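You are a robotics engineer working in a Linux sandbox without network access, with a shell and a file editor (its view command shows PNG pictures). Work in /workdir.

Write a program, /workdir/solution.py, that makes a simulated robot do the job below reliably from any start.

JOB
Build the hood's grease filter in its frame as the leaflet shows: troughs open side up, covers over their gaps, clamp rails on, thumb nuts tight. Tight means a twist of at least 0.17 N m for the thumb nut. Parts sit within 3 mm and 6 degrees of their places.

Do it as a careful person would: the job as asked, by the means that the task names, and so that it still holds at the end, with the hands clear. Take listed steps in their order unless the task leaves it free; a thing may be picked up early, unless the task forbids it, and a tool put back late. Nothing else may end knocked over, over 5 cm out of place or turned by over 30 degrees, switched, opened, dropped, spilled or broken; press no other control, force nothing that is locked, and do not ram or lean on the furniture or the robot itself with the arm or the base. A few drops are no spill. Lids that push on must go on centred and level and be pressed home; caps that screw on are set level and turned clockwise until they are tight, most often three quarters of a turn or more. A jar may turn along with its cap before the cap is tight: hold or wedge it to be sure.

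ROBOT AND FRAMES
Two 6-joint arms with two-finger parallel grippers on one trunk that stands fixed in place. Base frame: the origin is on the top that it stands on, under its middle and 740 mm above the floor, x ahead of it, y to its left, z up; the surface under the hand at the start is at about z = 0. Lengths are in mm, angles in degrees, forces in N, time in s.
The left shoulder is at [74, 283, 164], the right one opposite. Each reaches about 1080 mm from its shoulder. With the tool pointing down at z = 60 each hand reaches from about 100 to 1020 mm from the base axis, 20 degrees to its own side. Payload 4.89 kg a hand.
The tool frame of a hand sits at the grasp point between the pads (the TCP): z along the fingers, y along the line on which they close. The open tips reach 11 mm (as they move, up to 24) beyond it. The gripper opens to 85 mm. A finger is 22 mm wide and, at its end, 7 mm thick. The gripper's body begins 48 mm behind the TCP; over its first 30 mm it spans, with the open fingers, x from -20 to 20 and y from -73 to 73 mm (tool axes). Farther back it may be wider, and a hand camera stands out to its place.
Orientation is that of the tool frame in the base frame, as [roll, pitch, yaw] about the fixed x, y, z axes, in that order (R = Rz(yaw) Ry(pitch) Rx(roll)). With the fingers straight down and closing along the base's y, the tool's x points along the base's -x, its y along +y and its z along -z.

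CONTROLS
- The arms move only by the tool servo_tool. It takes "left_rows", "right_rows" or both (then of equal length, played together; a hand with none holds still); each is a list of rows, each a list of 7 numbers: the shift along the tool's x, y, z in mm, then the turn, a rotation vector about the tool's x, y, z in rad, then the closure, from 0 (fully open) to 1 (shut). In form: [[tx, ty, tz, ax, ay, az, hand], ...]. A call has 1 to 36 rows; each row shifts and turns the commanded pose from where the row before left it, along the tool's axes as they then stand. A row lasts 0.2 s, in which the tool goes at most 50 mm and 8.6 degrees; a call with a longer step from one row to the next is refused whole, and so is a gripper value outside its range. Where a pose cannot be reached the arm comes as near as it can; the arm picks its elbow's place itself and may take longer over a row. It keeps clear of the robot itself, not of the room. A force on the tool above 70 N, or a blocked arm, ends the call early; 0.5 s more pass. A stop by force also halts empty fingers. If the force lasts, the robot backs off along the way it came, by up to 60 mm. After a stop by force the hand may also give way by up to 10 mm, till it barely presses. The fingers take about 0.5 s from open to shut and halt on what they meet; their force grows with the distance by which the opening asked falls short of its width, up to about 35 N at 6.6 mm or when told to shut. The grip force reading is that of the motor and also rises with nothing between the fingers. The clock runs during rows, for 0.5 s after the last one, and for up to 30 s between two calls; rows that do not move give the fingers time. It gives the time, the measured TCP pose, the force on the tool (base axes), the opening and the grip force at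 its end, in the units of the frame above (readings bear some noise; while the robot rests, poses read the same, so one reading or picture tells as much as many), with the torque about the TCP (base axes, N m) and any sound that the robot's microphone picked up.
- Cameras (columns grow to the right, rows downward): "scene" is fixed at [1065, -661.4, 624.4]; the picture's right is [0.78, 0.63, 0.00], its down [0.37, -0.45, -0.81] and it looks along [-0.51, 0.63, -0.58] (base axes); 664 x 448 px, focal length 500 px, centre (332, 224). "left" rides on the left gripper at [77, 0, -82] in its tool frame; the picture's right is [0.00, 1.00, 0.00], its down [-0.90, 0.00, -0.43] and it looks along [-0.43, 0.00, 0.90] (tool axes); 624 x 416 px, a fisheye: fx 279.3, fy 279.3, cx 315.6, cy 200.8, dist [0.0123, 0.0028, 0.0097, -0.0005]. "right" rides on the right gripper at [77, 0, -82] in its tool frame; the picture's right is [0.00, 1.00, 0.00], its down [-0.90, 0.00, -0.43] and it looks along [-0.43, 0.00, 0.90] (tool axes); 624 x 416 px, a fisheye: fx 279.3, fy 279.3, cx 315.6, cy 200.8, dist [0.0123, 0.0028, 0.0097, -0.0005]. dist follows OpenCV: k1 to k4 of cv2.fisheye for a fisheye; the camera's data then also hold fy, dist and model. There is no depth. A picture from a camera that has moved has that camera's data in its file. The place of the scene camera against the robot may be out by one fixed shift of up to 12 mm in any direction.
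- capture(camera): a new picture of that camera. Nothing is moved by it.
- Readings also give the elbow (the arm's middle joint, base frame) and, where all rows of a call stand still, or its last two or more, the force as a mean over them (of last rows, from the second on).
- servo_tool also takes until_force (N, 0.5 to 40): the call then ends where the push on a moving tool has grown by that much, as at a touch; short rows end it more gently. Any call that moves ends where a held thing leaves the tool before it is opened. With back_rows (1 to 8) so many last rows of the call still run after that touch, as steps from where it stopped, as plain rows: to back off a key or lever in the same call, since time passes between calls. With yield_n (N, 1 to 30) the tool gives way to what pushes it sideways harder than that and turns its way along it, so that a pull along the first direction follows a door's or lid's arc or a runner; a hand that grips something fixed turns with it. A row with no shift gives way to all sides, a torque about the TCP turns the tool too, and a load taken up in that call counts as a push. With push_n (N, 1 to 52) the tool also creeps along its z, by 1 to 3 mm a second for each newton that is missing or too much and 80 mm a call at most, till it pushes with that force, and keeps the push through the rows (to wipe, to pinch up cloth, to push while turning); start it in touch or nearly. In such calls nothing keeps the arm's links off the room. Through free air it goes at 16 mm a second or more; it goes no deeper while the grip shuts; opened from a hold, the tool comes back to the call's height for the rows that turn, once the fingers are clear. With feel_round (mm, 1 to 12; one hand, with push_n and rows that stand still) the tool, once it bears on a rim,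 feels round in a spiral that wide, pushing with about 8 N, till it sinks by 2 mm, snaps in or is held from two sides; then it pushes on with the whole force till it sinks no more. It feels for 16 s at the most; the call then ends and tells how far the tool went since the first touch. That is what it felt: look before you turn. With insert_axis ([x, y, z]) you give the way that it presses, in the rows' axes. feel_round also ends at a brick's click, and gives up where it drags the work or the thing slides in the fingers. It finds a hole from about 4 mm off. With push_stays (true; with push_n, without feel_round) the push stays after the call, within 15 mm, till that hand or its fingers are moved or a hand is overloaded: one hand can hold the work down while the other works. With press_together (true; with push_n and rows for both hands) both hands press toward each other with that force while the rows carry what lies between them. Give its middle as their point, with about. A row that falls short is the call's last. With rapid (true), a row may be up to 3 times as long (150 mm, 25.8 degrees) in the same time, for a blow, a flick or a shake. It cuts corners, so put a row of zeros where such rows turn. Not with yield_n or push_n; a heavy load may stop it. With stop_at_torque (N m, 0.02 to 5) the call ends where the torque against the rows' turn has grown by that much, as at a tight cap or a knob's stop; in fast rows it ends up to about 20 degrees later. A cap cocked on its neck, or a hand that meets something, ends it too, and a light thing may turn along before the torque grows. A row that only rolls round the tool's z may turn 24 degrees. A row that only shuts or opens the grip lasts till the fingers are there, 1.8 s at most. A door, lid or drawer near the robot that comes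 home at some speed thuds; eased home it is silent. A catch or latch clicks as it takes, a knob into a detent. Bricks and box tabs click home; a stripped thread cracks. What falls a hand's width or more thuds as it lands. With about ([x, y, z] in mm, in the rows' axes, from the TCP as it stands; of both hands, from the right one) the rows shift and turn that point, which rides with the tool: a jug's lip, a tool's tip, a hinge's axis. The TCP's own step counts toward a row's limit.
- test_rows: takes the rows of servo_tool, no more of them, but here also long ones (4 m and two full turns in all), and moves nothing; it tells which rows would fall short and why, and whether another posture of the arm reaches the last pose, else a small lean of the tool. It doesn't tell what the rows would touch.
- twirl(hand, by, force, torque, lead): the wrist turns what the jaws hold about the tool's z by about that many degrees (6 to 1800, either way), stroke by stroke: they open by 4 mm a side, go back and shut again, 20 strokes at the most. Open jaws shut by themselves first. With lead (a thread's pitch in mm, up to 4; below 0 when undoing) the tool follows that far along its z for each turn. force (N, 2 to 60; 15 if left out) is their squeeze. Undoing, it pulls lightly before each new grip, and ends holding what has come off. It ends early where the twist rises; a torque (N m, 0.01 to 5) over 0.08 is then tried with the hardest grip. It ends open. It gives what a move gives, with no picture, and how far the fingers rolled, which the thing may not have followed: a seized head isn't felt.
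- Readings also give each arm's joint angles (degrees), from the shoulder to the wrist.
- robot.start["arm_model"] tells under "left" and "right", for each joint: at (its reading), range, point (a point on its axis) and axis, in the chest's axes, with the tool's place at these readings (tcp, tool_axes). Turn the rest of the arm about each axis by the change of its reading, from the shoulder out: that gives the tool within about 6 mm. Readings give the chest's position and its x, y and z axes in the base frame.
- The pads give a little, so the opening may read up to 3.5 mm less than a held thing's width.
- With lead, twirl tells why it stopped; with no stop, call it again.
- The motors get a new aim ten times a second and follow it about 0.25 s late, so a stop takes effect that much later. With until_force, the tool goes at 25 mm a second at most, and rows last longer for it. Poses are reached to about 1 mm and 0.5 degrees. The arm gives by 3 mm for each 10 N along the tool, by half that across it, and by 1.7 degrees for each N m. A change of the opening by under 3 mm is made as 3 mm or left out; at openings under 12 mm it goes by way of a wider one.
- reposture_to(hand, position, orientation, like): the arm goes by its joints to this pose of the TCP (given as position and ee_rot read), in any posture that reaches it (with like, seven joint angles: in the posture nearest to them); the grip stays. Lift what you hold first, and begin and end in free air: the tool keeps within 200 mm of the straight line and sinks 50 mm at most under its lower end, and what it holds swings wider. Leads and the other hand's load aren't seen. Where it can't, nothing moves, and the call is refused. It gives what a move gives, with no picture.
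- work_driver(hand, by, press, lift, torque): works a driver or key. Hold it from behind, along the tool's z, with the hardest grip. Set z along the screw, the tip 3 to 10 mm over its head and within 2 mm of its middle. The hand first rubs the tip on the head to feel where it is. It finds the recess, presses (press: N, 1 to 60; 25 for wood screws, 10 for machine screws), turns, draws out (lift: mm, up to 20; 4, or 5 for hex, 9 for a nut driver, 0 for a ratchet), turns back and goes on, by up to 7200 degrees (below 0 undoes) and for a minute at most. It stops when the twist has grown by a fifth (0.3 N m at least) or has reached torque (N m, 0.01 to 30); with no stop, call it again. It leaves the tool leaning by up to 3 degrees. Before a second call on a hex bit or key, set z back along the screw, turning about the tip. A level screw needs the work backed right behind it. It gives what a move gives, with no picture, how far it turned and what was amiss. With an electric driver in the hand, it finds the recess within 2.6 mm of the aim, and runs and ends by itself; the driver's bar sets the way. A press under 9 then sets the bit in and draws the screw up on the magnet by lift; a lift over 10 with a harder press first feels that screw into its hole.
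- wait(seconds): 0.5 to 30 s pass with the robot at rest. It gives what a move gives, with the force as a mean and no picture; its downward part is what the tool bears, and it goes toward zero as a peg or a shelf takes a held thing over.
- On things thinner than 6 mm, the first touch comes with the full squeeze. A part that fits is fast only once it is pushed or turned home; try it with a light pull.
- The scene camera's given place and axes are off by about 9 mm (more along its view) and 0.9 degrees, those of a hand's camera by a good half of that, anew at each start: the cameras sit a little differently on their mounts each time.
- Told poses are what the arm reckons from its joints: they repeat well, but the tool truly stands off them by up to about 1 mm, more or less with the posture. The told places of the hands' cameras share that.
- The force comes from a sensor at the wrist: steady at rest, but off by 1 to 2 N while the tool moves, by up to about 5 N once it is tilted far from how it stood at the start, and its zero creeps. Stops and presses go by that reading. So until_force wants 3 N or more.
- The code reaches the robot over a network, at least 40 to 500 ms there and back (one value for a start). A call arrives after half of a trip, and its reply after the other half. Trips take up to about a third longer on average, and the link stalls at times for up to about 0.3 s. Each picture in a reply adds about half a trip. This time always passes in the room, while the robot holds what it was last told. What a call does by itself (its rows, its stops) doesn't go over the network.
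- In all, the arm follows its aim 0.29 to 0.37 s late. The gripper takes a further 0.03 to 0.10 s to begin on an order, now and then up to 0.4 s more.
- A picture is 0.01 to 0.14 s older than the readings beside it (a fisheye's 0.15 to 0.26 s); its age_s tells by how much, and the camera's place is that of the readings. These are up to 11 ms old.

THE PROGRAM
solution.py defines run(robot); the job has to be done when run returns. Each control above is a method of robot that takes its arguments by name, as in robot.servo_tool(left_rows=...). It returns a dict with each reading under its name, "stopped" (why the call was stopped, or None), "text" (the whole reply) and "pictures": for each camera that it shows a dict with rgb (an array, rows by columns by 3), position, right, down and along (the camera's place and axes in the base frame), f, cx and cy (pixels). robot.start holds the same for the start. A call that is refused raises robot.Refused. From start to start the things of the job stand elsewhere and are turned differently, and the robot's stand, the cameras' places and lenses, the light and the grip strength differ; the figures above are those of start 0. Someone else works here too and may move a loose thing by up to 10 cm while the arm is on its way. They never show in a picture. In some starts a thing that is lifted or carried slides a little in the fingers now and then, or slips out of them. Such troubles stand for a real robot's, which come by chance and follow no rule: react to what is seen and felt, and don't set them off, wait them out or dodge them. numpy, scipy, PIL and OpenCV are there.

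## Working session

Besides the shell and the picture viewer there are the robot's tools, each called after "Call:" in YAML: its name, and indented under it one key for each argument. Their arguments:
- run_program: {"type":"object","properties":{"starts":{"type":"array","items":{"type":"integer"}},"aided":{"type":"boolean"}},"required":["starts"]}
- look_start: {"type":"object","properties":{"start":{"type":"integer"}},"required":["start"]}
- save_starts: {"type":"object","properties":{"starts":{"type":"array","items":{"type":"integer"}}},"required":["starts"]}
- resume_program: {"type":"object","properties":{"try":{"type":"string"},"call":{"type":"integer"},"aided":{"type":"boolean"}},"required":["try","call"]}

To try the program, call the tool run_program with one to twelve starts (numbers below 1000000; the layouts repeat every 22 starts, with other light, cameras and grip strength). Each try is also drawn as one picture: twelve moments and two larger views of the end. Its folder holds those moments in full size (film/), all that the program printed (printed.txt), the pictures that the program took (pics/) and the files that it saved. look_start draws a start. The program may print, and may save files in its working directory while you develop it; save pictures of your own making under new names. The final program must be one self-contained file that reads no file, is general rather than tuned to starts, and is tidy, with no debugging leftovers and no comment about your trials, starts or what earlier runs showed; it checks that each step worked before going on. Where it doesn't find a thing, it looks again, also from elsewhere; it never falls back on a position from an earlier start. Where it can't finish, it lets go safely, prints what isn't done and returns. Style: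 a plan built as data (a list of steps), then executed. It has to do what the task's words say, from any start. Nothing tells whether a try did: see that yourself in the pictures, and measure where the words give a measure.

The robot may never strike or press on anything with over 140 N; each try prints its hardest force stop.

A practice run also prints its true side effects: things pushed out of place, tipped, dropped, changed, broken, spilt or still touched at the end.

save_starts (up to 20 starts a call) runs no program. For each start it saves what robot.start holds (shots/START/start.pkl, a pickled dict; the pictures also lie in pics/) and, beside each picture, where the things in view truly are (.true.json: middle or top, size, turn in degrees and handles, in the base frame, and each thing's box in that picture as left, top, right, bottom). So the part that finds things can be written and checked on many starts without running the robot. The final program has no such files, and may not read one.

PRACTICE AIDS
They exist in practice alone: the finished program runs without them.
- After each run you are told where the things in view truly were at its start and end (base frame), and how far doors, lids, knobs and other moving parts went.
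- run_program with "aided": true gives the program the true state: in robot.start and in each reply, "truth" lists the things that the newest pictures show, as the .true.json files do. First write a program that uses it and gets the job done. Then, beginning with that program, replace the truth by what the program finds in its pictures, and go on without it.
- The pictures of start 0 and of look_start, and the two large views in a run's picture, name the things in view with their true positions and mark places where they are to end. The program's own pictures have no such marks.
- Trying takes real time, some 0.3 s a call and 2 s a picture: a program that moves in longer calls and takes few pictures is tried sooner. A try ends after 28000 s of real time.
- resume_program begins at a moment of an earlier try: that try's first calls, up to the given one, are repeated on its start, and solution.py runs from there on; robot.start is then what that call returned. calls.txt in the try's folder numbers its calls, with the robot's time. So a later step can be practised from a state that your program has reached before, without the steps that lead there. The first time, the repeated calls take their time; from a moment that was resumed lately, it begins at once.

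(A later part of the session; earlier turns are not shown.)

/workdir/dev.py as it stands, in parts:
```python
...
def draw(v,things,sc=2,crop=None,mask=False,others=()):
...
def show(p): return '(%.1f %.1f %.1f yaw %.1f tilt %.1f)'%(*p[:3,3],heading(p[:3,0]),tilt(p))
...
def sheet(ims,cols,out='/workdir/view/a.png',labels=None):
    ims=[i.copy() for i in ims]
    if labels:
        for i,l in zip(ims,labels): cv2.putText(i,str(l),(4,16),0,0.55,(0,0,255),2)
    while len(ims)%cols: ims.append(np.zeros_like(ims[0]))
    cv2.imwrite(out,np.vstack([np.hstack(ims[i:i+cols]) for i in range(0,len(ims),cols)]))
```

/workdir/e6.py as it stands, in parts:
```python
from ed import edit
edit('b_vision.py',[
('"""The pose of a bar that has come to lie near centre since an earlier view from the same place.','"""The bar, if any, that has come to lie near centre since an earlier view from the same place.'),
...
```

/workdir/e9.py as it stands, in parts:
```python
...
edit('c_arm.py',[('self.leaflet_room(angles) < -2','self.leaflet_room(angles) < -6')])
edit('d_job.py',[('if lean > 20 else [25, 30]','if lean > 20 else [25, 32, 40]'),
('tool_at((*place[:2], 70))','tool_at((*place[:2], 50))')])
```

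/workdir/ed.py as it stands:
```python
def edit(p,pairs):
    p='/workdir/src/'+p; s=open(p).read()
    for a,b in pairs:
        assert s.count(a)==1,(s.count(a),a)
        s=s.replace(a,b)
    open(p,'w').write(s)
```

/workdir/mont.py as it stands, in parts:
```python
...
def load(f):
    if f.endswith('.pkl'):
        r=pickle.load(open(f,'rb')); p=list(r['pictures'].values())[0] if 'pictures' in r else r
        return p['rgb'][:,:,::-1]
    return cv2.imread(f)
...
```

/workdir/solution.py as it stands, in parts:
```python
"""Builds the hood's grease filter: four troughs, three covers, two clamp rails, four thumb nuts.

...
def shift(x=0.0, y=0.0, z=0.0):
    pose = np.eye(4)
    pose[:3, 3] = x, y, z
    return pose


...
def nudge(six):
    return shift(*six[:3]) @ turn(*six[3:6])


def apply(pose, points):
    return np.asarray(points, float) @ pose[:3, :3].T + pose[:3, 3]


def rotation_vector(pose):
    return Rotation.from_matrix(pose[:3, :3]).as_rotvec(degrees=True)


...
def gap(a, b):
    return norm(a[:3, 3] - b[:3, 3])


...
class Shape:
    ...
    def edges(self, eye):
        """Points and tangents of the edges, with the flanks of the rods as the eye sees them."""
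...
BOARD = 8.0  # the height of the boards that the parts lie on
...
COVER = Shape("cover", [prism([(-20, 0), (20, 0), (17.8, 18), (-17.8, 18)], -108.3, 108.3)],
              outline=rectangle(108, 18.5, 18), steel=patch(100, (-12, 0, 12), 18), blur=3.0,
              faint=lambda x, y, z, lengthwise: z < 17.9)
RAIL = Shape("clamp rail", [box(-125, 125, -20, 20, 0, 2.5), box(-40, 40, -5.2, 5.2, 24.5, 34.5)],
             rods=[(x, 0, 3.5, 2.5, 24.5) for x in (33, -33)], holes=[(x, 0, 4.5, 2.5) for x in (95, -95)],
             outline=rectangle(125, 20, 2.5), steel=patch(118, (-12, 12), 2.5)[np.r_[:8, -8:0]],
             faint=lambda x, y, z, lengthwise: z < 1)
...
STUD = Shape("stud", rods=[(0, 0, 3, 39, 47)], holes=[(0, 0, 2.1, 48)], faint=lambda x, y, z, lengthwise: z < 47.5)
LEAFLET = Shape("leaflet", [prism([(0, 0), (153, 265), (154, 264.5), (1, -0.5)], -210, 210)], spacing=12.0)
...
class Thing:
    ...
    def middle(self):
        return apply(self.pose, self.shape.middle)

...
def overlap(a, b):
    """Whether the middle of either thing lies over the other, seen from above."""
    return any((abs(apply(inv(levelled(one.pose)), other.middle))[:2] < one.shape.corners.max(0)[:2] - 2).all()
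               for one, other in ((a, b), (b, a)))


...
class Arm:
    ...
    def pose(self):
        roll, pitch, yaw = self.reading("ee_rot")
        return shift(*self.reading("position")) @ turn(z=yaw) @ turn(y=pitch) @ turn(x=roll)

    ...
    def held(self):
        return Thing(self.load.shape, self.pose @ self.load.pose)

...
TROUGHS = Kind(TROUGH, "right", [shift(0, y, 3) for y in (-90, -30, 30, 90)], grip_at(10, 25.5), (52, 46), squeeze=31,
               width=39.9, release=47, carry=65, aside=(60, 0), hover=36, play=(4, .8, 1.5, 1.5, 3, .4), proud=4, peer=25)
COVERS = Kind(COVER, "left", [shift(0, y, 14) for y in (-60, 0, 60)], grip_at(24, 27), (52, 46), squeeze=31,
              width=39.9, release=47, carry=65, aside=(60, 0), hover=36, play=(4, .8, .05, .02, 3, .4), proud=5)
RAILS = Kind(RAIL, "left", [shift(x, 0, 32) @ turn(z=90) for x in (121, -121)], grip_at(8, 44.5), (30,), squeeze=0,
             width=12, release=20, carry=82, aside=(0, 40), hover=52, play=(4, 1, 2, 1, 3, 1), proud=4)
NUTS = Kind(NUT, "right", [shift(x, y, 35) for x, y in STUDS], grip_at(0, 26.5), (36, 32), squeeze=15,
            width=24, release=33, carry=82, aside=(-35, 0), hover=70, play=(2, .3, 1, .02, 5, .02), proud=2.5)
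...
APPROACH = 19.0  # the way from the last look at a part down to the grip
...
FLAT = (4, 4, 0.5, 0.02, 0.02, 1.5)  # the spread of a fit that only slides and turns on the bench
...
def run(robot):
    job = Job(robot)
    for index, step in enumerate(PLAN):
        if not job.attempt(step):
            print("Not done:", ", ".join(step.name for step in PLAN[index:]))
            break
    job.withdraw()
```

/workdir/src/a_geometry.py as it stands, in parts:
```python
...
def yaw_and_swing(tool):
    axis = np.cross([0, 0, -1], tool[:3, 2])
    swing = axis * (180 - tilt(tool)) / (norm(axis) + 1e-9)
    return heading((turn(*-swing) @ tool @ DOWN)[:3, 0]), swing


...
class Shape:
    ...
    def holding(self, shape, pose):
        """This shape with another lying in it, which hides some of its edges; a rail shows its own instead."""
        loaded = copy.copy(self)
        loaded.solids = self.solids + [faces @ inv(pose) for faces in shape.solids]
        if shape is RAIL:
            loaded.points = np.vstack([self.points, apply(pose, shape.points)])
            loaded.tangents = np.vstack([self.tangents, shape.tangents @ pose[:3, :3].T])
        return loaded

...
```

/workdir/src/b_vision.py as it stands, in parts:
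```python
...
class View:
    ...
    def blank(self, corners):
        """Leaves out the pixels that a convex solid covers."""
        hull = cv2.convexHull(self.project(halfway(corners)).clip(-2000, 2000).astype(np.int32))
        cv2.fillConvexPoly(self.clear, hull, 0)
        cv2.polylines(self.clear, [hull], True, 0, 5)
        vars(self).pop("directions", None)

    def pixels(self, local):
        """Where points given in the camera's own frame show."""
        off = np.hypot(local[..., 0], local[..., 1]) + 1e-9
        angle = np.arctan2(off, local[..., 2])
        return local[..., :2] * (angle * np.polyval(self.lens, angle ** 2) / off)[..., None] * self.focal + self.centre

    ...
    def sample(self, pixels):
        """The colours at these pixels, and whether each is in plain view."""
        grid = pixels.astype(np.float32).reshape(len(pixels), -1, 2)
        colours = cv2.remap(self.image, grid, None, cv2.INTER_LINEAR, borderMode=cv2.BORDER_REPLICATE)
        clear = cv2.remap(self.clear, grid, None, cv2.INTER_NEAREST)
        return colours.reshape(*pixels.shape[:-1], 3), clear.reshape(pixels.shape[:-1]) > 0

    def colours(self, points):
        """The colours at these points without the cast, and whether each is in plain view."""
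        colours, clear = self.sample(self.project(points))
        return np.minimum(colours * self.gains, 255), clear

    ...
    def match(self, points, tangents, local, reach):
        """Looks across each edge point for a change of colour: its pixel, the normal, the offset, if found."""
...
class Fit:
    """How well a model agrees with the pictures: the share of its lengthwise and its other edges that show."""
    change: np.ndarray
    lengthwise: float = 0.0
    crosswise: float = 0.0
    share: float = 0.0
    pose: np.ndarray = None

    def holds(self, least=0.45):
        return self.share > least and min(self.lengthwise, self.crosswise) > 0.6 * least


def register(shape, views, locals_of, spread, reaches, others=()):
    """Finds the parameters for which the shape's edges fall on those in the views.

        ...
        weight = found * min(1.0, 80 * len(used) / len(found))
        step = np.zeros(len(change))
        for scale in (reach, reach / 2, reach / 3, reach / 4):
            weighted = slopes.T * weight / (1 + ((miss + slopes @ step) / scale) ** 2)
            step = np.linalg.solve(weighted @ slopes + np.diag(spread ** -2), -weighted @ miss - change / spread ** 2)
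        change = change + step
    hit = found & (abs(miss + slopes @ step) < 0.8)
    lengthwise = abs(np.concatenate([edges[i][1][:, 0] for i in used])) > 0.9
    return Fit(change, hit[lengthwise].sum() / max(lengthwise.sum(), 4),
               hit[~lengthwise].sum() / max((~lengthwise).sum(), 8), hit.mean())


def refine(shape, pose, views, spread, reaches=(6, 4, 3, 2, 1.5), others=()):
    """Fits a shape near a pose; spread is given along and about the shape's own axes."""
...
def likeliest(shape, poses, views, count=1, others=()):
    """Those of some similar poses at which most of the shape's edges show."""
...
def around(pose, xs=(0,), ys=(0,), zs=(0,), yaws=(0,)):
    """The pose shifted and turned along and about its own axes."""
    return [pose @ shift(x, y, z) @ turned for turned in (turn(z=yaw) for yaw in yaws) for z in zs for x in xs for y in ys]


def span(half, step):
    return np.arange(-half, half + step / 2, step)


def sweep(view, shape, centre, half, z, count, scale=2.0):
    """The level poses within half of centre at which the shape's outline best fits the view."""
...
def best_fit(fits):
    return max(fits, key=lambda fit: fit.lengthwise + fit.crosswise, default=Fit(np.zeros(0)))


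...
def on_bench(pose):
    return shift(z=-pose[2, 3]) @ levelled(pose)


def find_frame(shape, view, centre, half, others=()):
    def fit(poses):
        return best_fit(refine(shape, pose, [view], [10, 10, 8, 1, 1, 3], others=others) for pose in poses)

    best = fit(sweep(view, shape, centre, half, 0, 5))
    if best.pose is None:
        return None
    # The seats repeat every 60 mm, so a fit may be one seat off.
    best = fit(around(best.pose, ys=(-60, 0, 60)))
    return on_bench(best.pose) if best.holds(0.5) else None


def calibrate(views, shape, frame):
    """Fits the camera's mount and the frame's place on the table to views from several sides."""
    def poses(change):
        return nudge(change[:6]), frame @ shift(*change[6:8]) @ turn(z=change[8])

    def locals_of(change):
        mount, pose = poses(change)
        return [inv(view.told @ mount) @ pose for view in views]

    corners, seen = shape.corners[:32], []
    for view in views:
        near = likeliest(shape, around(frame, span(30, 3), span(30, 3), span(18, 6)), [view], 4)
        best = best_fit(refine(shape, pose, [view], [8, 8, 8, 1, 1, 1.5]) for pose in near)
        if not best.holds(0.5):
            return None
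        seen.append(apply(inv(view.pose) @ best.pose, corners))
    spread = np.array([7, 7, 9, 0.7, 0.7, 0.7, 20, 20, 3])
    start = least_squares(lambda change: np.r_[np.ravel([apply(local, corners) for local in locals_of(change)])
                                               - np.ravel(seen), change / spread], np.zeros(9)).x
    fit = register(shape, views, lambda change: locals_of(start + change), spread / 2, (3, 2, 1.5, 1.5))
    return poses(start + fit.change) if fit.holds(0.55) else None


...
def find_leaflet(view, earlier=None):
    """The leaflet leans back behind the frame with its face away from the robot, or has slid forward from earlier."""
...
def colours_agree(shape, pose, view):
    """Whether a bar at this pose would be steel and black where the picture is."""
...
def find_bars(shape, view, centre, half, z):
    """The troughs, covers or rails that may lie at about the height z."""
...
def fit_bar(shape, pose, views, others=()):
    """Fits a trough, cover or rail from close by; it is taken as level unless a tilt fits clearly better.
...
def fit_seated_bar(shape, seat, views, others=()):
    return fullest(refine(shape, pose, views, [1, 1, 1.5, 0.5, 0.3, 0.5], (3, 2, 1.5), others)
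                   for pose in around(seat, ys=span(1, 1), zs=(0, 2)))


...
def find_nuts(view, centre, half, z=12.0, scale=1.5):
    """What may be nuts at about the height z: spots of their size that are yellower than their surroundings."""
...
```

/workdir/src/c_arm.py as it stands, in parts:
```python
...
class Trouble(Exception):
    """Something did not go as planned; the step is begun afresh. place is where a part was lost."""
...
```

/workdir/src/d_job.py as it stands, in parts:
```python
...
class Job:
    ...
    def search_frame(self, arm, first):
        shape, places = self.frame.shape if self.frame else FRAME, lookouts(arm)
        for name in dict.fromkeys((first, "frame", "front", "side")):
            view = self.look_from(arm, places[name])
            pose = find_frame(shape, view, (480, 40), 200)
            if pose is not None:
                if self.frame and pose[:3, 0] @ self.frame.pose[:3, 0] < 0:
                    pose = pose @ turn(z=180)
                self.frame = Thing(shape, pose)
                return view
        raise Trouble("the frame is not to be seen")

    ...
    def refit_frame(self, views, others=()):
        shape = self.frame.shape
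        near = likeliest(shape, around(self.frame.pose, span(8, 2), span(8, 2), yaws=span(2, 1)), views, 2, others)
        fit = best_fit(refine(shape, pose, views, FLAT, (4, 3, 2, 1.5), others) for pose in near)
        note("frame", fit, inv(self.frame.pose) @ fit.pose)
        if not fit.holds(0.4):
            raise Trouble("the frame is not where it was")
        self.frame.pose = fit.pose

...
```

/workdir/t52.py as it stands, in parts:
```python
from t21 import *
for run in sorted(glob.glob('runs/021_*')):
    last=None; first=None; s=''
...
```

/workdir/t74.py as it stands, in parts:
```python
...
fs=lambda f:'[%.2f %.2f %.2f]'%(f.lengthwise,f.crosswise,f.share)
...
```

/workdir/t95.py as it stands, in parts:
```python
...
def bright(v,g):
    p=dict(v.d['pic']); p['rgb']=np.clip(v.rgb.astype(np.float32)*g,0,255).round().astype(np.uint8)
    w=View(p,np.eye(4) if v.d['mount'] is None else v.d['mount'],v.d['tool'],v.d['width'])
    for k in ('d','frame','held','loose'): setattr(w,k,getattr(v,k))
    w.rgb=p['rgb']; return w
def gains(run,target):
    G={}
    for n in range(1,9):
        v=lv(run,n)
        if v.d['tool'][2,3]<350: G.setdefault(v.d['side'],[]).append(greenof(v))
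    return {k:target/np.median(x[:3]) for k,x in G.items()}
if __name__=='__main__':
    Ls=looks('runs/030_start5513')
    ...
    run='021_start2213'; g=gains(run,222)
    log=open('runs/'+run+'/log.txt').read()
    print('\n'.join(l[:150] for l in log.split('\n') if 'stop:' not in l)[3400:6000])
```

```bash
cd /workdir; cp -r src src_v8; cp solution.py solution_v8.txt; python3 - <<'E'
from ed import edit
edit('b_vision.py',[
('''    share: float = 0.0
    pose: np.ndarray = None
''','''    share: float = 0.0
    glare: float = 0.0  # the share that cannot show, as the picture is burnt out there
    pose: np.ndarray = None
'''),
('''    return Fit(change, hit[lengthwise].sum() / max(lengthwise.sum(), 4),
               hit[~lengthwise].sum() / max((~lengthwise).sum(), 8), hit.mean())
''','''    colours = np.vstack([views[i].sample(views[i].pixels(apply(now[i], edges[i][0])))[0] for i in used])
    return Fit(change, hit[lengthwise].sum() / max(lengthwise.sum(), 4), hit[~lengthwise].sum() / max((~lengthwise).sum(), 8),
               hit.mean(), (~hit & (colours.min(1) > 247)).mean())
''')])
E
cat > t96.py <<'E'
from t95 import *
K={'trough':TROUGHS,'cover':COVERS,'clamp rail':RAILS,'thumb nut':NUTS}
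def P(s):
    x,y,z,a,r,p=map(float,re.sub('[yrp]','',s).split()); M=shift(x,y,z); M[:3,:3]=Rotation.from_euler('ZYX',[a,p,r],degrees=True).as_matrix(); return M
def events(run):
    ev=[]; pend=[]
    for l in open('runs/'+run+'/log.txt'):
        m=re.match(r'c\d+ p(\d+) t\d+ (\w+) (.*)',l)
        if not m: continue
        n,w,rest=int(m[1]),m[2],m[3]
        if w in('DONE',):
            k=[x for x in K if rest.startswith(x)]
            ev+=[(k[0] if k else None,*e) for e in pend]; pend=[]
        elif w=='TROUBLE': pend=[]; break
        else: pend.append((n,w,rest,[P(s) for s in re.findall(r'\((-?[\d.]+ -?[\d.]+ -?[\d.]+ y[^)]*)\)',rest)]))
    return ev
def reframe(fr,views,others=()):
    near = likeliest(fr.shape, around(fr.pose, span(8, 2), span(8, 2), yaws=span(2, 1)), views, 2, others)
    return best_fit(refine(fr.shape, pose, views, FLAT, (4, 3, 2, 1.5), others) for pose in near)
def one(run):
    cv2.setNumThreads(1); G=gains(run,222); out=[]; last=None; bar=None
    ev=events(run)
    for i,(k,n,w,rest,ps) in enumerate(ev):
        kind=K.get(k); res=[]; extra=[]
        if w not in('frame','bar','down','pre','held','stud','leaflet','scan'): continue
        if w=='bar': bar=ps[0]
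        for b in (0,1):
            v=lv(run,n); v=bright(v,G[v.d['side']]) if b else v
            if w=='frame':
                if v.held: v.blank(v.held.corners)
                nxt=ev[i+1]
                o=[Thing(kind.shape,nxt[4][0])] if nxt[2]=='bar' and nxt[1]==n else []
                f=reframe(v.frame,[v],o); tag='frame'+(' load' if v.held else '')
            elif w=='bar':
                inf=overlap(Thing(kind.shape,bar),v.frame); tag='bar in' if inf else 'bar loose'
                f=fit_bar(kind.shape,bar@nudge([2,1,1,0,0,.5]),[v],v.loose+[v.frame]); extra.append(colours_agree(kind.shape,f.pose,v))
            elif w=='down':
                seat=min((v.frame.pose@s for s in kind.seats),key=lambda s:gap(s,bar)); fr=reframe(v.frame,[v],[Thing(kind.shape,bar)])
                seat=min((fr.pose@s for s in kind.seats),key=lambda s:gap(s,bar))
                f=fit_seated_bar(kind.shape,seat,[v],v.loose+[v.frame]); tag='down'; extra.append(colours_agree(kind.shape,f.pose,v))
            elif w=='pre':
                if kind is NUTS: break
                f=refine(kind.shape, v.d['tool']@shift(z=APPROACH)@inv(kind.grip), [v], (2, 2, 0.05, 0.02, 0.02, 1),(6, 4, 3, 2), v.loose+[v.frame]); tag='pre'
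            elif w=='held':
                h=v.held.pose; st=around(h, span(2, 1), span(3, 0.75)) if kind is not NUTS else [h]
                f=best_fit(refine(kind.shape, pose, [v], kind.play) for pose in [h] + list(likeliest(kind.shape, st, [v], 1))); tag='held'
            elif w=='stud':
                v.blank(v.held.corners); fr=reframe(v.frame,[v]); s=min((fr.pose@shift(*s[:2,3]) for s in NUTS.seats),key=lambda s:gap(s,v.held.pose))
                f=refine(STUD, s, [v], (1.5, 1.5, 0.05, 0.02, 0.02, 0.02), (4, 3, 2, 1.5)); tag='stud'
            elif w=='leaflet':
                if not ps: break
                f=refine(LEAFLET, ps[0], [v], [5, 5, 0.5, 0.5, 0.5, 2], (6, 4, 3, 2)); tag='leaflet'; q=find_leaflet(v); extra.append(q is not None and gap(q,ps[0])<8)
            elif w=='scan':
                c=np.r_[np.clip(v.pose[0, 3] + 60, 420, 520), v.pose[1, 3]]
                found=find_nuts(v,c,360) if kind is NUTS else [x for sh in ([COVER, RAIL] if kind is COVERS else [kind.shape]) for x in find_bars(sh, v, c, 240, BOARD) if not overlap(x, v.frame)]
                extra.append(sorted((round(float(x.sure),2),x.shape.name[:3],int(x.middle[0]),int(x.middle[1])) for x in found)[::-1]); f=Fit(None,pose=np.eye(4)); tag='scan'
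            res.append(f)
        if len(res)==2: out.append((run[-4:],k,tag,n,[(f.lengthwise,f.crosswise,f.share,f.glare) for f in res],
              None if any(f.pose is None for f in res) else np.r_[(inv(res[0].pose)@res[1].pose)[:3,3],rotation_vector(inv(res[0].pose)@res[1].pose)],extra))
    return out
if __name__=='__main__':
    runs=[os.path.basename(r) for r in sorted(glob.glob('runs/021_*'))]
    R_=sum(Pool(2).map(one,runs,1),[]); pickle.dump(R_,open('bright.pkl','wb'))
E
time OMP_NUM_THREADS=1 OPENBLAS_NUM_THREADS=1 timeout 560 python3 t96.py
```

```text
real	2m56.284s
user	5m31.470s
sys	0m7.388s
```

```bash
cd /workdir; cat > t97.py <<'E'
import pickle,numpy as np,collections
np.set_printoptions(suppress=True,precision=2,linewidth=220)
R=pickle.load(open('bright.pkl','rb')); G=collections.defaultdict(list)
TH={'frame':.4,'frame load':.4,'bar in':.5,'bar loose':.45,'down':.5,'pre':.3,'held':.35,'stud':.4,'leaflet':.6}
for r in R: G[(r[1],r[2])].append(r)
def holds(f,t): return f[2]>t and min(f[:2])>.6*t
for k,rs in G.items():
    if k[1]=='scan': continue
    a=np.array([r[4] for r in rs]); d=np.array([r[5] for r in rs if r[5] is not None]); t=TH[k[1]]
    print(k,len(rs),'share',np.percentile(a[:,0,2],[0,10,50]),'->',np.percentile(a[:,1,2],[0,10,50]),'glare',np.percentile(a[:,0,3],[50,100]),np.percentile(a[:,1,3],[50,100]),
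      'fail',sum(not holds(f,t) for f in a[:,0]),sum(not holds(f,t) for f in a[:,1]),'lenient',sum(not holds(f,t*(1-min(f[3],.5))) for f in a[:,1]),'extra',[sum(not r[6][i] for r in rs if r[6]) for i in (0,1)])
    print('      |d| med',np.median(abs(d),0),'p90',np.percentile(abs(d),90,axis=0),'max',abs(d).max(0))
for k,rs in G.items():
    if k[1]=='scan':
        for r in rs[:6]: print(r[0],k[0],r[3],r[6][0][:7],'\n      ->',r[6][1][:9])
E
python3 t97.py | cut -c1-260
```

```text
(None, 'leaflet') 17 share [0.81 0.91 0.94] -> [0.73 0.74 0.83] glare [0. 0.] [0.06 0.25] fail 0 0 lenient 0 extra [0, 0]
      |d| med [0.49 0.17 0.31 0.16 0.19 0.23] p90 [0.86 0.46 0.48 0.23 0.32 0.34] max [1.29 0.69 0.57 0.29 0.47 0.58]
('trough', 'bar loose') 42 share [0.85 0.87 0.94] -> [0.65 0.71 0.81] glare [0. 0.] [0.03 0.12] fail 0 0 lenient 0 extra [0, 0]
      |d| med [0.34 0.14 1.16 0.   0.   0.05] p90 [0.54 0.37 1.69 0.   0.   0.12] max [1.78 0.47 2.43 2.81 2.28 0.64]
('trough', 'pre') 41 share [0.74 0.75 0.83] -> [0.54 0.63 0.77] glare [0. 0.] [0.06 0.2 ] fail 0 0 lenient 0 extra [0, 0]
      |d| med [0.25 0.04 0.   0.   0.   0.03] p90 [0.35 0.25 0.   0.   0.   0.09] max [0.44 0.45 0.01 0.   0.   0.21]
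('trough', 'held') 47 share [0.75 0.77 0.83] -> [0.64 0.72 0.78] glare [0.   0.03] [0.06 0.23] fail 0 0 lenient 0 extra [0, 0]
      |d| med [0.11 0.06 0.1  0.16 0.17 0.03] p90 [0.26 0.23 0.79 0.45 0.51 0.12] max [0.41 0.33 1.09 0.81 1.15 0.2 ]
('trough', 'frame load') 94 share [0.56 0.61 0.71] -> [0.44 0.56 0.67] glare [0.   0.05] [0.12 0.36] fail 0 0 lenient 0 extra [0, 0]
      |d| med [0.11 0.06 0.07 0.   0.   0.04] p90 [0.21 0.2  0.15 0.   0.   0.09] max [0.25 0.34 0.25 0.   0.   0.17]
('trough', 'frame') 41 share [0.69 0.73 0.79] -> [0.4  0.56 0.68] glare [0.   0.01] [0.11 0.4 ] fail 0 0 lenient 0 extra [0, 0]
      |d| med [0.05 0.04 0.04 0.   0.   0.02] p90 [0.11 0.14 0.08 0.   0.   0.06] max [0.19 0.44 0.11 0.   0.   0.1 ]
('trough', 'bar in') 41 share [0.79 0.83 0.87] -> [0.63 0.68 0.76] glare [0.   0.01] [0.11 0.23] fail 0 0 lenient 0 extra [0, 0]
      |d| med [0.27 0.1  1.04 0.   0.   0.06] p90 [1.51 0.19 3.52 0.   0.   0.12] max [3.22 0.27 6.25 9.38 1.77 0.18]
('trough', 'down') 41 share [0.8  0.85 0.9 ] -> [0.59 0.68 0.77] glare [0.   0.01] [0.11 0.3 ] fail 0 0 lenient 0 extra [0, 0]
      |d| med [0.17 0.1  0.83 0.05 0.03 0.05] p90 [0.28 0.19 1.38 0.13 0.06 0.12] max [0.33 0.35 1.62 0.2  0.07 0.18]
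('cover', 'bar loose') 26 share [0.82 0.84 0.88] -> [0.8  0.82 0.87] glare [0. 0.] [0. 0.] fail 0 0 lenient 0 extra [0, 0]
      |d| med [0.32 0.09 0.32 0.   0.   0.07] p90 [0.48 0.5  2.12 0.24 1.34 0.21] max [1.38 0.69 4.56 0.6  2.81 1.26]
('cover', 'pre') 22 share [0.66 0.73 0.86] -> [0.56 0.64 0.76] glare [0. 0.] [0.   0.24] fail 0 0 lenient 0 extra [0, 0]
      |d| med [0.22 0.1  0.   0.   0.   0.09] p90 [0.31 0.47 0.   0.   0.   0.31] max [0.36 0.81 0.   0.   0.   0.54]
('cover', 'held') 25 share [0.76 0.8  0.93] -> [0.57 0.72 0.82] glare [0. 0.] [0.07 0.2 ] fail 0 1 lenient 1 extra [0, 0]
      |d| med [0.1  0.27 0.   0.   0.53 0.07] p90 [0.39 1.01 0.01 0.01 2.71 0.38] max [1.29 1.36 0.07 0.01 3.15 0.47]
('cover', 'frame load') 50 share [0.54 0.62 0.7 ] -> [0.44 0.57 0.69] glare [0.   0.03] [0.11 0.3 ] fail 0 0 lenient 0 extra [0, 0]
      |d| med [0.1  0.09 0.07 0.   0.   0.02] p90 [0.15 0.28 0.15 0.   0.   0.05] max [0.25 0.51 0.26 0.   0.   0.07]
('cover', 'frame') 22 share [0.66 0.68 0.75] -> [0.43 0.51 0.67] glare [0.   0.03] [0.15 0.44] fail 0 0 lenient 0 extra [0, 0]
      |d| med [0.08 0.11 0.09 0.   0.   0.03] p90 [0.14 0.29 0.22 0.   0.   0.04] max [0.33 0.39 0.25 0.   0.   0.05]
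('cover', 'bar in') 22 share [0.81 0.87 0.89] -> [0.53 0.68 0.78] glare [0.   0.06] [0.18 0.38] fail 0 2 lenient 0 extra [0, 0]
      |d| med [0.27 0.51 0.48 0.   0.   0.06] p90 [0.87 1.59 2.29 0.   0.   0.22] max [ 1.25  5.1   6.91 11.98  0.16  0.26]
('cover', 'down') 22 share [0.82 0.85 0.92] -> [0.51 0.6  0.77] glare [0.   0.06] [0.19 0.4 ] fail 0 3 lenient 1 extra [0, 0]
      |d| med [0.08 0.56 0.48 0.03 0.09 0.09] p90 [0.24 0.76 1.66 0.05 0.13 0.16] max [0.82 0.82 2.48 0.06 0.18 0.2 ]
('clamp rail', 'bar loose') 12 share [0.73 0.74 0.82] -> [0.71 0.71 0.76] glare [0. 0.] [0.02 0.13] fail 0 0 lenient 0 extra [0, 0]
      |d| med [0.55 0.07 0.61 0.   0.   0.02] p90 [0.62 0.14 1.21 0.12 0.27 0.17] max [1.21 0.24 1.58 0.22 0.55 0.4 ]
('clamp rail', 'pre') 16 share [0.51 0.57 0.67] -> [0.43 0.51 0.62] glare [0. 0.] [0.08 0.23] fail 0 0 lenient 0 extra [0, 0]
      |d| med [0.33 0.05 0.   0.   0.   0.04] p90 [0.78 0.1  0.   0.   0.   0.11] max [1.04 0.1  0.   0.   0.   0.15]
('clamp rail', 'held') 32 share [0.56 0.61 0.66] -> [0.43 0.49 0.57] glare [0.   0.11] [0.18 0.39] fail 0 0 lenient 0 extra [0, 0]
      |d| med [0.33 0.05 0.4  0.13 0.66 0.05] p90 [0.7  0.12 0.96 0.29 1.44 0.14] max [1.87 0.27 2.46 0.45 2.1  0.19]
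('clamp rail', 'frame load') 32 share [0.6  0.66 0.77] -> [0.5  0.58 0.71] glare [0.   0.01] [0.08 0.31] fail 0 0 lenient 0 extra [0, 0]
      |d| med [0.12 0.08 0.1  0.   0.   0.05] p90 [0.37 0.22 0.2  0.   0.   0.13] max [0.53 0.4  0.23 0.   0.   0.24]
('clamp rail', 'frame') 16 share [0.64 0.68 0.78] -> [0.52 0.55 0.7 ] glare [0.   0.04] [0.13 0.22] fail 0 0 lenient 0 extra [0, 0]
      |d| med [0.13 0.12 0.08 0.   0.   0.03] p90 [0.29 0.27 0.14 0.   0.   0.12] max [0.5  0.33 0.21 0.   0.   0.16]
('clamp rail', 'bar in') 16 share [0.59 0.6  0.67] -> [0.5  0.51 0.57] glare [0.   0.08] [0.27 0.33] fail 0 0 lenient 0 extra [0, 0]
      |d| med [0.69 0.07 1.73 0.   0.   0.09] p90 [3.63 0.21 5.49 0.   0.   0.14] max [6.39 0.37 8.08 1.46 2.71 0.16]
('clamp rail', 'down') 16 share [0.58 0.6  0.66] -> [0.52 0.52 0.57] glare [0.   0.12] [0.27 0.36] fail 0 1 lenient 0 extra [0, 0]
      |d| med [0.25 0.07 1.71 0.04 0.05 0.08] p90 [0.78 0.19 2.5  0.11 0.09 0.12] max [1.1  0.28 2.71 0.24 0.12 0.21]
('thumb nut', 'held') 42 share [0.19 0.87 0.94] -> [0.17 0.88 0.96] glare [0. 0.] [0. 0.] fail 2 2 lenient 2 extra [0, 0]
      |d| med [0.12 0.01 0.17 0.   0.25 0.  ] p90 [0.5  0.03 0.39 0.   0.64 0.  ] max [0.59 0.11 0.46 0.   2.7  0.  ]
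('thumb nut', 'frame load') 42 share [0.54 0.58 0.68] -> [0.51 0.56 0.63] glare [0.   0.05] [0.14 0.24] fail 0 0 lenient 0 extra [0, 0]
      |d| med [0.17 0.09 0.04 0.   0.   0.04] p90 [0.4  0.2  0.13 0.   0.   0.12] max [0.53 0.37 0.16 0.   0.   0.24]
('thumb nut', 'stud') 25 share [0.58 0.62 0.79] -> [0.46 0.54 0.67] glare [0. 0.] [0.17 0.5 ] fail 0 0 lenient 0 extra [0, 0]
      |d| med [0.09 0.16 0.05 0.   0.   0.05] p90 [0.21 0.36 0.13 0.   0.   0.14] max [0.31 0.73 0.16 0.   0.   0.24]
2201 trough 9 [(0.9, 'tro', 442, -280), (0.85, 'tro', 441, -280), (0.84, 'tro', 377, -281), (0.83, 'tro', 507, -278), (0.82, 'tro', 573, -277), (0.77, 'tro', 510, -278)] 
      -> [(0.82, 'tro', 572, -278), (0.78, 'tro', 442, -286), (0.74, 'tro', 506, -279), (0.7, 'tro', 508, -279), (0.7, 'tro', 378, -280)]
2202 trough 9 [(0.95, 'tro', 440, -278), (0.93, 'tro', 375, -275), (0.86, 'tro', 505, -282), (0.84, 'tro', 439, -278), (0.83, 'tro', 571, -285), (0.8, 'tro', 372, -275), (0.71, 'tro', 570, -285)] 
      -> [(0.92, 'tro', 440, -279), (0.91, 'tro', 375, -275), (0.83, 'tro', 570, -290), (0.82, 'tro', 505, -281), (0.65, 'tro', 442, -279), (0.55, 'tro', 500, -280)]
2204 trough 9 [(0.86, 'tro', 373, -294), (0.85, 'tro', 438, -294), (0.84, 'tro', 440, -294), (0.83, 'tro', 503, -294), (0.79, 'tro', 364, -294), (0.75, 'tro', 570, -294), (0.57, 'tro', 574, -295)] 
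      -> [(0.82, 'tro', 439, -299), (0.8, 'tro', 570, -294), (0.8, 'tro', 375, -288), (0.75, 'tro', 503, -295), (0.6, 'tro', 378, -294)]
2207 trough 10 [(0.91, 'tro', 440, -308), (0.9, 'tro', 374, -314), (0.88, 'tro', 505, -303), (0.88, 'tro', 439, -308), (0.87, 'tro', 505, -303), (0.86, 'tro', 571, -297), (0.72, 'tro', 377, -314)] 
      -> [(0.95, 'tro', 439, -308), (0.9, 'tro', 375, -314), (0.86, 'tro', 440, -308), (0.81, 'tro', 504, -303), (0.78, 'tro', 570, -297), (0.6, 'tro', 499, -304), (0.58, 'tro', 548, -159)]
2209 trough 9 [(0.83, 'tro', 571, -313), (0.83, 'tro', 440, -312), (0.81, 'tro', 376, -309), (0.8, 'tro', 506, -316), (0.77, 'tro', 443, -313), (0.72, 'tro', 367, -314), (0.68, 'tro', 509, -316)] 
      -> [(0.87, 'tro', 439, -312), (0.81, 'tro', 571, -319), (0.8, 'tro', 506, -315), (0.79, 'tro', 376, -309), (0.75, 'tro', 570, -319), (0.61, 'tro', 500, -316), (0.54, 'tro', 439, -312)]
2211 trough 9 [(0.97, 'tro', 439, -195), (0.94, 'tro', 374, -195), (0.92, 'tro', 504, -195), (0.87, 'tro', 571, -195), (0.82, 'tro', 441, -198), (0.78, 'tro', 365, -195), (0.77, 'tro', 578, -195)] 
      -> [(0.94, 'tro', 439, -196), (0.91, 'tro', 439, -196), (0.87, 'tro', 374, -195), (0.78, 'tro', 504, -196), (0.69, 'tro', 571, -196), (0.63, 'tro', 569, -195), (0.6, 'tro', 508, -202)]
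2202 cover 36 [(1.0, 'cov', 443, 320), (1.0, 'cov', 377, 320), (0.99, 'cov', 509, 320), (0.97, 'cov', 441, 320), (0.9, 'cla', 642, 320), (0.84, 'cla', 575, 320), (0.69, 'cov', 572, 254)] 
      -> [(1.0, 'cov', 508, 319), (1.0, 'cov', 443, 319), (1.0, 'cov', 379, 322), (1.0, 'cov', 378, 319), (0.89, 'cla', 641, 319), (0.86, 'cov', 444, 321), (0.7, 'cla', 575, 320), (0.66, 'cov', 567, 252)]
2207 cover 35 [(1.0, 'cov', 506, 316), (1.0, 'cov', 440, 315), (1.0, 'cov', 375, 314), (0.87, 'cla', 639, 317), (0.8, 'cla', 572, 317), (0.61, 'cov', 567, 261), (0.52, 'cla', 513, 327)] 
      -> [(1.0, 'cov', 505, 315), (1.0, 'cov', 440, 315), (1.0, 'cov', 375, 314), (0.85, 'cla', 638, 317), (0.69, 'cov', 565, 336), (0.65, 'cov', 565, 303), (0.64, 'cla', 571, 316), (0.62, 'cov', 635, 252)]
2209 cover 34 [(1.0, 'cov', 438, 315), (1.0, 'cov', 370, 282), (0.94, 'cov', 368, 283), (0.93, 'cov', 503, 315), (0.88, 'cla', 682, 298), (0.83, 'cla', 570, 315), (0.62, 'cov', 564, 249)] 
      -> [(1.0, 'cov', 438, 315), (1.0, 'cov', 371, 282), (0.98, 'cov', 503, 315), (0.89, 'cla', 683, 298), (0.65, 'cov', 367, 291), (0.63, 'cla', 569, 315), (0.57, 'cla', 684, 297)]
2213 cover 36 [(1.0, 'cov', 504, 305), (1.0, 'cov', 438, 304), (1.0, 'cov', 373, 303), (0.94, 'cov', 437, 304), (0.88, 'cla', 667, 321), (0.82, 'cla', 571, 306), (0.75, 'cov', 378, 303)] 
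      -> [(1.0, 'cov', 438, 304), (1.0, 'cov', 373, 303), (0.99, 'cov', 503, 304), (0.85, 'cla', 667, 321), (0.71, 'cla', 570, 305), (0.6, 'cov', 564, 317), (0.59, 'cov', 570, 240)]
2214 cover 34 [(1.0, 'cov', 501, 345), (1.0, 'cov', 435, 344), (1.0, 'cov', 369, 342), (0.89, 'cla', 568, 346), (0.6, 'cov', 563, 280), (0.6, 'cov', 444, 195), (0.54, 'cla', 507, 337)] 
      -> [(1.0, 'cov', 500, 345), (1.0, 'cov', 435, 343), (1.0, 'cov', 370, 342), (0.81, 'cla', 567, 347), (0.68, 'cla', 676, 341), (0.57, 'cov', 563, 281), (0.57, 'cov', 448, 196)]
2216 cover 34 [(1.0, 'cov', 500, 324), (1.0, 'cov', 435, 325), (1.0, 'cov', 369, 327), (0.88, 'cla', 567, 323), (0.85, 'cla', 635, 373), (0.66, 'cov', 561, 258), (0.53, 'cla', 507, 332)] 
      -> [(1.0, 'cov', 500, 324), (1.0, 'cov', 369, 326), (0.99, 'cov', 435, 325), (0.96, 'cov', 498, 325), (0.96, 'cov', 371, 329), (0.9, 'cov', 436, 326), (0.85, 'cla', 634, 373), (0.74, 'cla', 566, 323), (0.62, 'cov', 557, 257)]
2202 thumb nut 71 [(1.0, 'thu', 688, -344), (0.92, 'thu', 659, 20)] 
      -> [(0.86, 'thu', 688, -344), (0.86, 'thu', 661, 20), (0.84, 'thu', 692, -357)]
2207 thumb nut 73 [(1.0, 'thu', 697, -55), (1.0, 'thu', 674, -301), (1.0, 'thu', 640, -226)] 
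      -> [(1.0, 'thu', 697, -55), (1.0, 'thu', 640, -226), (0.95, 'thu', 674, -301)]
2209 thumb nut 71 [(1.0, 'thu', 680, 81), (1.0, 'thu', 653, -107), (0.92, 'thu', 671, -13)] 
      -> [(0.99, 'thu', 653, -107), (0.91, 'thu', 680, 81), (0.84, 'thu', 671, -13)]
2209 thumb nut 107 [(0.98, 'thu', 486, -451), (0.97, 'thu', 589, -93)] 
      -> [(0.98, 'thu', 592, -93), (0.75, 'thu', 486, -451)]
2217 thumb nut 69 [(1.0, 'thu', 686, -94), (1.0, 'thu', 625, -228)] 
      -> [(1.0, 'thu', 686, -94), (1.0, 'thu', 625, -228)]
2217 thumb nut 89 [(1.0, 'thu', 688, -405), (0.89, 'thu', 563, -114)] 
      -> [(0.95, 'thu', 688, -406), (0.64, 'thu', 566, -108)]
```

```bash
cd /workdir; python3 - <<'E'
from ed import edit
edit('b_vision.py',[
('''        return self.share > least and min(self.lengthwise, self.crosswise) > 0.6 * least
''','''        return self.share > least and min(self.lengthwise, self.crosswise) > 0.6 * least

    def holds_in_glare(self, least):
        return self.holds(least * (1 - min(self.glare, 0.4)))
'''),
('''def find_frame(shape, view, centre, half, others=()):
    def fit(poses):
        return best_fit(refine(shape, pose, [view], [10, 10, 8, 1, 1, 3], others=others) for pose in poses)

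    best = fit(sweep(view, shape, centre, half, 0, 5))
''','''def find_frame(shape, view, centre, half, guesses=()):
    def fit(poses):
        return best_fit(refine(shape, pose, [view], [10, 10, 8, 1, 1, 3]) for pose in poses)

    best = fit([*guesses, *sweep(view, shape, centre, half, 0, 5)])
'''),
('''    return on_bench(best.pose) if best.holds(0.5) else None''','''    return on_bench(best.pose) if best.holds_in_glare(0.5) else None'''),
('''        if not best.holds(0.5):
            return None
        seen''','''        if not best.holds_in_glare(0.5):
            return None
        seen'''),
('''if fit.holds(0.55) else None''','''if fit.holds_in_glare(0.55) else None'''),
])
edit('d_job.py',[
('''find_frame(shape, view, (480, 40), 200)''','''find_frame(shape, view, (480, 40), 200, [self.frame.pose] if self.frame else [])'''),
('''        if not fit.holds(0.4):
            raise Trouble("the frame is not where it was")''','''        if not fit.holds_in_glare(0.4):
            raise Trouble("the frame is not where it was")'''),
])
edit('a_geometry.py',[
('''        if shape is RAIL:
            loaded.points''','''        if shape is RAIL:
            loaded.outline = self.outline[:4]
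            loaded.points'''),
])
E
cat > t98.py <<'E'
from t95 import *
def one(run):
    cv2.setNumThreads(1); G=gains(run,222); out=[]
    N=len(glob.glob('runs/'+run+'/v*.pkl'))
    for n in range(1,N+1):
        v0=lv(run,n); t=v0.d['tool']
        if t[2,3]<270 or t[2,3]>360 or v0.frame is None or abs(t[1,3])>320 or norm(yaw_and_swing(t)[0])>5: continue
        if v0.d['mount'] is None or np.allclose(v0.d['mount'],np.eye(4)): continue
        for b in (0,1):
            v=bright(v0,G[v0.d['side']]) if b else v0
            sh=v.frame.shape; F=v.frame.pose
            fits=[refine(sh,p,[v],[10,10,8,1,1,3]) for p in sweep(v,sh,(480,40),200,0,5)]
            fits+=[refine(sh,p,[v],[10,10,8,1,1,3]) for p in around(F,ys=(-60,60))+around(F,yaws=(90,))+around(F,xs=(25,))]
            good=lambda p: p is not None and gap(on_bench(p),on_bench(F))<7 and abs(p[:3,0]@F[:3,0])>.995
            wrong=[f for f in fits if f.pose is not None and not good(f.pose)]
            tr=refine(sh,F,[v],[10,10,8,1,1,3]); q=find_frame(sh,v,(480,40),200); q2=find_frame(sh,v,(480,40),200,[F])
            r=lambda f:min(f.share,min(f.lengthwise,f.crosswise)/.6)/(1-min(f.glare,.4))
            out.append((run[-4:],n,b,len(v.d['built']),tuple(t[:2,3].round(-1)),r(tr),max(map(r,wrong)),'ok' if good(q) else 'none' if q is None else 'WRONG','ok' if good(q2) else 'none' if q2 is None else 'WRONG'))
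    return out
if __name__=='__main__':
    runs=[os.path.basename(r) for r in sorted(glob.glob('runs/021_*')+glob.glob('runs/029_*'))]
    R_=sum(Pool(2).map(one,runs,1),[]); pickle.dump(R_,open('ff.pkl','wb'))
    import collections
    for b in (0,1):
        for rails in (0,1):
            rs=[r for r in R_ if r[2]==b and (r[3]>7)==rails]
            print('bright',b,'rails',rails,len(rs),'true',np.percentile([r[5] for r in rs],[0,5,50]),'wrong',np.percentile([r[6] for r in rs],[50,95,100]),collections.Counter((r[7],r[8]) for r in rs))
    for r in R_:
        if r[7]!='ok' or r[8]!='ok': print(r[:4],[int(x) for x in r[4]],'%.2f %.2f'%r[5:7],r[7:])
E
time OMP_NUM_THREADS=1 OPENBLAS_NUM_THREADS=1 timeout 570 python3 t98.py | head -70
```

```text
real	9m30.019s
user	0m0.838s
sys	0m0.120s
```

```bash
cd /workdir; pkill -f t98.py; cat > t99.py <<'E'
from t95 import *
run='021_start2201'; N=len(glob.glob('runs/'+run+'/v*.pkl')); c=0
for n in range(1,N+1):
    v0=lv(run,n); t=v0.d['tool']
    if t[2,3]<270 or t[2,3]>360 or v0.frame is None or abs(t[1,3])>320 or norm(yaw_and_swing(t)[0])>5: continue
    c+=1; print(n,len(v0.d['built']),t[:3,3].round())
    if c==5:
        t0=time.time(); q=find_frame(v0.frame.shape,v0,(480,40),200); print(time.time()-t0)
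E
timeout 100 python3 t99.py
```

```text
5 0 [ 510. -300.  300.]
8 0 [471.  40. 344.]
9 0 [ 509. -300.  299.]
15 1 [470.  41. 346.]
18 1 [469.  40. 345.]
0.709026575088501
19 1 [ 510. -300.  299.]
25 2 [470.  39. 345.]
31 3 [471.  40. 344.]
37 4 [470.  40. 345.]
38 4 [510. 300. 300.]
42 4 [470.  40. 344.]
50 5 [470.  41. 344.]
58 6 [470.  40. 344.]
64 7 [471.  41. 344.]
74 8 [470.  40. 345.]
75 8 [510. 300. 300.]
82 9 [600.  -0. 280.]
100 11 [600.   1. 280.]
101 11 [ 560. -300.  301.]
111 12 [468.  40. 343.]
112 12 [600.   1. 281.]
113 12 [ 510. -300.  300.]
```

```bash
cd /workdir; sed -i 's/        for b in (0,1):\n            v=bright/XX/' t98.py; python3 - <<'E'
s=open('/workdir/t98.py').read()
s=s.replace("        for b in (0,1):\n            v=bright","        if abs(t[0,3]-560)<8 or (len(v0.d['built'])<8 and n%5) or (abs(t[0,3]-600)<8 and n%2): continue\n        for b in (0,1):\n            v=bright")
open('/workdir/t98.py','w').write(s)
E
time OMP_NUM_THREADS=1 OPENBLAS_NUM_THREADS=1 timeout 570 python3 t98.py | head -70
```

```text
bright 0 rails 0 44 true [0.7  0.75 0.81] wrong [0.56 0.64 0.68] Counter({('ok', 'ok'): 44})
bright 0 rails 1 93 true [0.67 0.71 0.76] wrong [0.44 0.55 0.67] Counter({('ok', 'ok'): 82, ('none', 'ok'): 11})
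bright 1 rails 0 44 true [0.   0.56 0.82] wrong [0.61 0.77 0.81] Counter({('ok', 'ok'): 41, ('WRONG', 'WRONG'): 1, ('none', 'ok'): 1, ('none', 'none'): 1})
bright 1 rails 1 93 true [0.   0.61 0.78] wrong [0.53 0.64 0.79] Counter({('ok', 'ok'): 72, ('none', 'ok'): 16, ('none', 'none'): 4, ('WRONG', 'ok'): 1})
('2201', 82, 1, 9) [600, 0] 0.71 0.46 ('none', 'ok')
('2201', 100, 1, 11) [600, 0] 0.73 0.50 ('none', 'ok')
('2201', 112, 1, 12) [600, 0] 0.68 0.48 ('none', 'ok')
('2202', 90, 0, 11) [600, 0] 0.81 0.40 ('none', 'ok')
('2202', 90, 1, 11) [600, 0] 0.82 0.45 ('none', 'ok')
('2204', 100, 0, 12) [600, 0] 0.74 0.37 ('none', 'ok')
('2204', 100, 1, 12) [600, 0] 0.74 0.43 ('none', 'ok')
('2207', 60, 1, 7) [470, 40] 0.47 0.57 ('WRONG', 'WRONG')
('2207', 138, 0, 12) [450, 300] 0.76 0.44 ('none', 'ok')
('2207', 150, 0, 12) [450, 300] 0.74 0.38 ('none', 'ok')
('2207', 150, 1, 12) [450, 300] 0.77 0.48 ('none', 'ok')
('2207', 156, 1, 12) [600, 0] 0.80 0.52 ('none', 'ok')
('2207', 162, 0, 12) [450, 300] 0.71 0.38 ('none', 'ok')
('2207', 162, 1, 12) [450, 300] 0.74 0.43 ('none', 'ok')
('2207', 174, 0, 12) [450, 300] 0.75 0.42 ('none', 'ok')
('2207', 174, 1, 12) [450, 300] 0.75 0.50 ('none', 'ok')
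('2207', 180, 1, 12) [600, 0] 0.81 0.49 ('none', 'ok')
('2209', 106, 1, 12) [600, 0] 0.77 0.46 ('none', 'ok')
('2211', 90, 1, 11) [510, -300] 0.89 0.59 ('WRONG', 'ok')
('2213', 76, 0, 9) [600, 0] 0.70 0.30 ('none', 'ok')
('2213', 76, 1, 9) [600, 0] 0.72 0.44 ('none', 'ok')
('2216', 102, 0, 12) [600, 0] 0.86 0.45 ('none', 'ok')
('2216', 102, 1, 12) [600, 0] 0.82 0.34 ('none', 'ok')
('2217', 40, 1, 5) [470, 40] 0.86 0.56 ('none', 'ok')
('2217', 88, 0, 11) [600, 0] 0.73 0.45 ('none', 'ok')
('2217', 88, 1, 11) [600, 0] 0.69 0.43 ('none', 'ok')
('2217', 99, 1, 12) [450, -300] 0.72 0.48 ('none', 'ok')
('2221', 100, 0, 12) [600, 0] 0.80 0.67 ('none', 'ok')
('2221', 100, 1, 12) [600, 0] 0.81 0.56 ('none', 'ok')
('4409', 15, 1, 1) [470, 40] 0.00 0.00 ('none', 'none')
('4409', 70, 0, 9) [600, 0] 0.75 0.36 ('none', 'ok')
('4409', 70, 1, 9) [600, 0] 0.00 0.00 ('none', 'none')
('4409', 73, 1, 9) [510, -300] 0.00 0.00 ('none', 'none')
('4409', 87, 1, 9) [470, 40] 0.00 0.00 ('none', 'none')
('4409', 111, 1, 12) [510, -300] 0.00 0.00 ('none', 'none')
numpy/_core/fromnumeric.py:3860: RuntimeWarning: Mean of empty slice.
  return _methods._mean(a, axis=axis, dtype=dtype,
numpy/_core/_methods.py:136: RuntimeWarning: invalid value encountered in divide
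  ret = um.true_divide(
/workdir/t95.py:8: RuntimeWarning: invalid value encountered in cast
  p=dict(v.d['pic']); p['rgb']=np.clip(v.rgb.astype(np.float32)*g,0,255).round().astype(np.uint8)

real	5m9.571s
user	9m56.401s
sys	0m2.488s
```

```bash
cd /workdir; cat > t100.py <<'E'
from t95 import *
ims=[]
for run,n in (('021_start2207',60),('021_start2211',90)):
    G=gains(run,222); v0=lv(run,n); v=bright(v0,G[v0.d['side']]); sh=v.frame.shape; F=v.frame.pose
    print(show(F),G)
    for p in [F]+sweep(v,sh,(480,40),200,0,5):
        f=refine(sh,p,[v],[10,10,8,1,1,3]); print('  ',show(p),show(f.pose),fs(f),'%.2f'%f.glare)
    q=find_frame(sh,v,(480,40),200,[F] if n==60 else []); print(show(q))
    ims+=[raw(v),draw(v,[Thing(sh,q)],1)]
sheet(ims,2)
E
python3 t100.py
```

```text
(521.3 11.7 0.5 yaw 92.1 tilt 0.0) {'left': np.float32(1.8336135), 'right': np.float32(1.7430065)}
   (521.3 11.7 0.5 yaw 92.1 tilt 0.0) (521.8 12.5 -2.3 yaw 91.9 tilt 0.1) [0.33 0.26 0.28] 0.60
   (518.0 12.0 0.0 yaw 92.0 tilt 0.0) (520.4 12.8 -1.8 yaw 91.7 tilt 0.1) [0.37 0.27 0.29] 0.63
   (506.0 38.0 0.0 yaw 2.0 tilt 0.0) (502.5 39.8 6.1 yaw 1.8 tilt 0.1) [0.33 0.41 0.39] 0.31
   (522.0 40.0 0.0 yaw 0.0 tilt 0.0) (519.5 40.4 -1.4 yaw 0.3 tilt 0.4) [0.25 0.23 0.23] 0.43
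   (504.0 26.0 0.0 yaw 6.0 tilt 0.0) (501.1 26.4 6.7 yaw 4.5 tilt 0.3) [0.13 0.26 0.24] 0.47
   (508.0 -18.0 0.0 yaw 4.0 tilt 0.0) (504.4 -21.6 7.0 yaw 2.3 tilt 0.1) [0.08 0.36 0.29] 0.46
(502.3 39.9 0.0 yaw 1.8 tilt 0.0)
(495.5 109.6 1.1 yaw 89.8 tilt 0.0) {'left': np.float32(1.6689609), 'right': np.float32(1.6042548)}
   (495.5 109.6 1.1 yaw 89.8 tilt 0.0) (495.8 108.9 1.1 yaw 90.0 tilt 0.1) [0.56 0.80 0.72] 0.19
   (494.0 78.0 0.0 yaw 90.0 tilt 0.0) (495.7 74.1 -1.6 yaw 89.7 tilt 0.3) [0.42 0.24 0.29] 0.41
   (456.0 86.0 0.0 yaw 0.0 tilt 0.0) (459.2 86.6 -3.5 yaw -0.3 tilt 0.1) [0.37 0.27 0.31] 0.35
   (464.0 76.0 0.0 yaw 2.0 tilt 0.0) (463.6 71.7 7.1 yaw 1.3 tilt 0.2) [0.46 0.34 0.38] 0.27
   (498.0 152.0 0.0 yaw 90.0 tilt 0.0) (495.5 153.4 0.2 yaw 90.7 tilt 0.2) [0.49 0.24 0.31] 0.40
   (480.0 86.0 0.0 yaw 178.0 tilt 0.0) (486.2 89.6 -7.3 yaw 179.1 tilt 0.5) [0.40 0.36 0.37] 0.24
(463.5 71.0 0.0 yaw 1.1 tilt 0.0)
```

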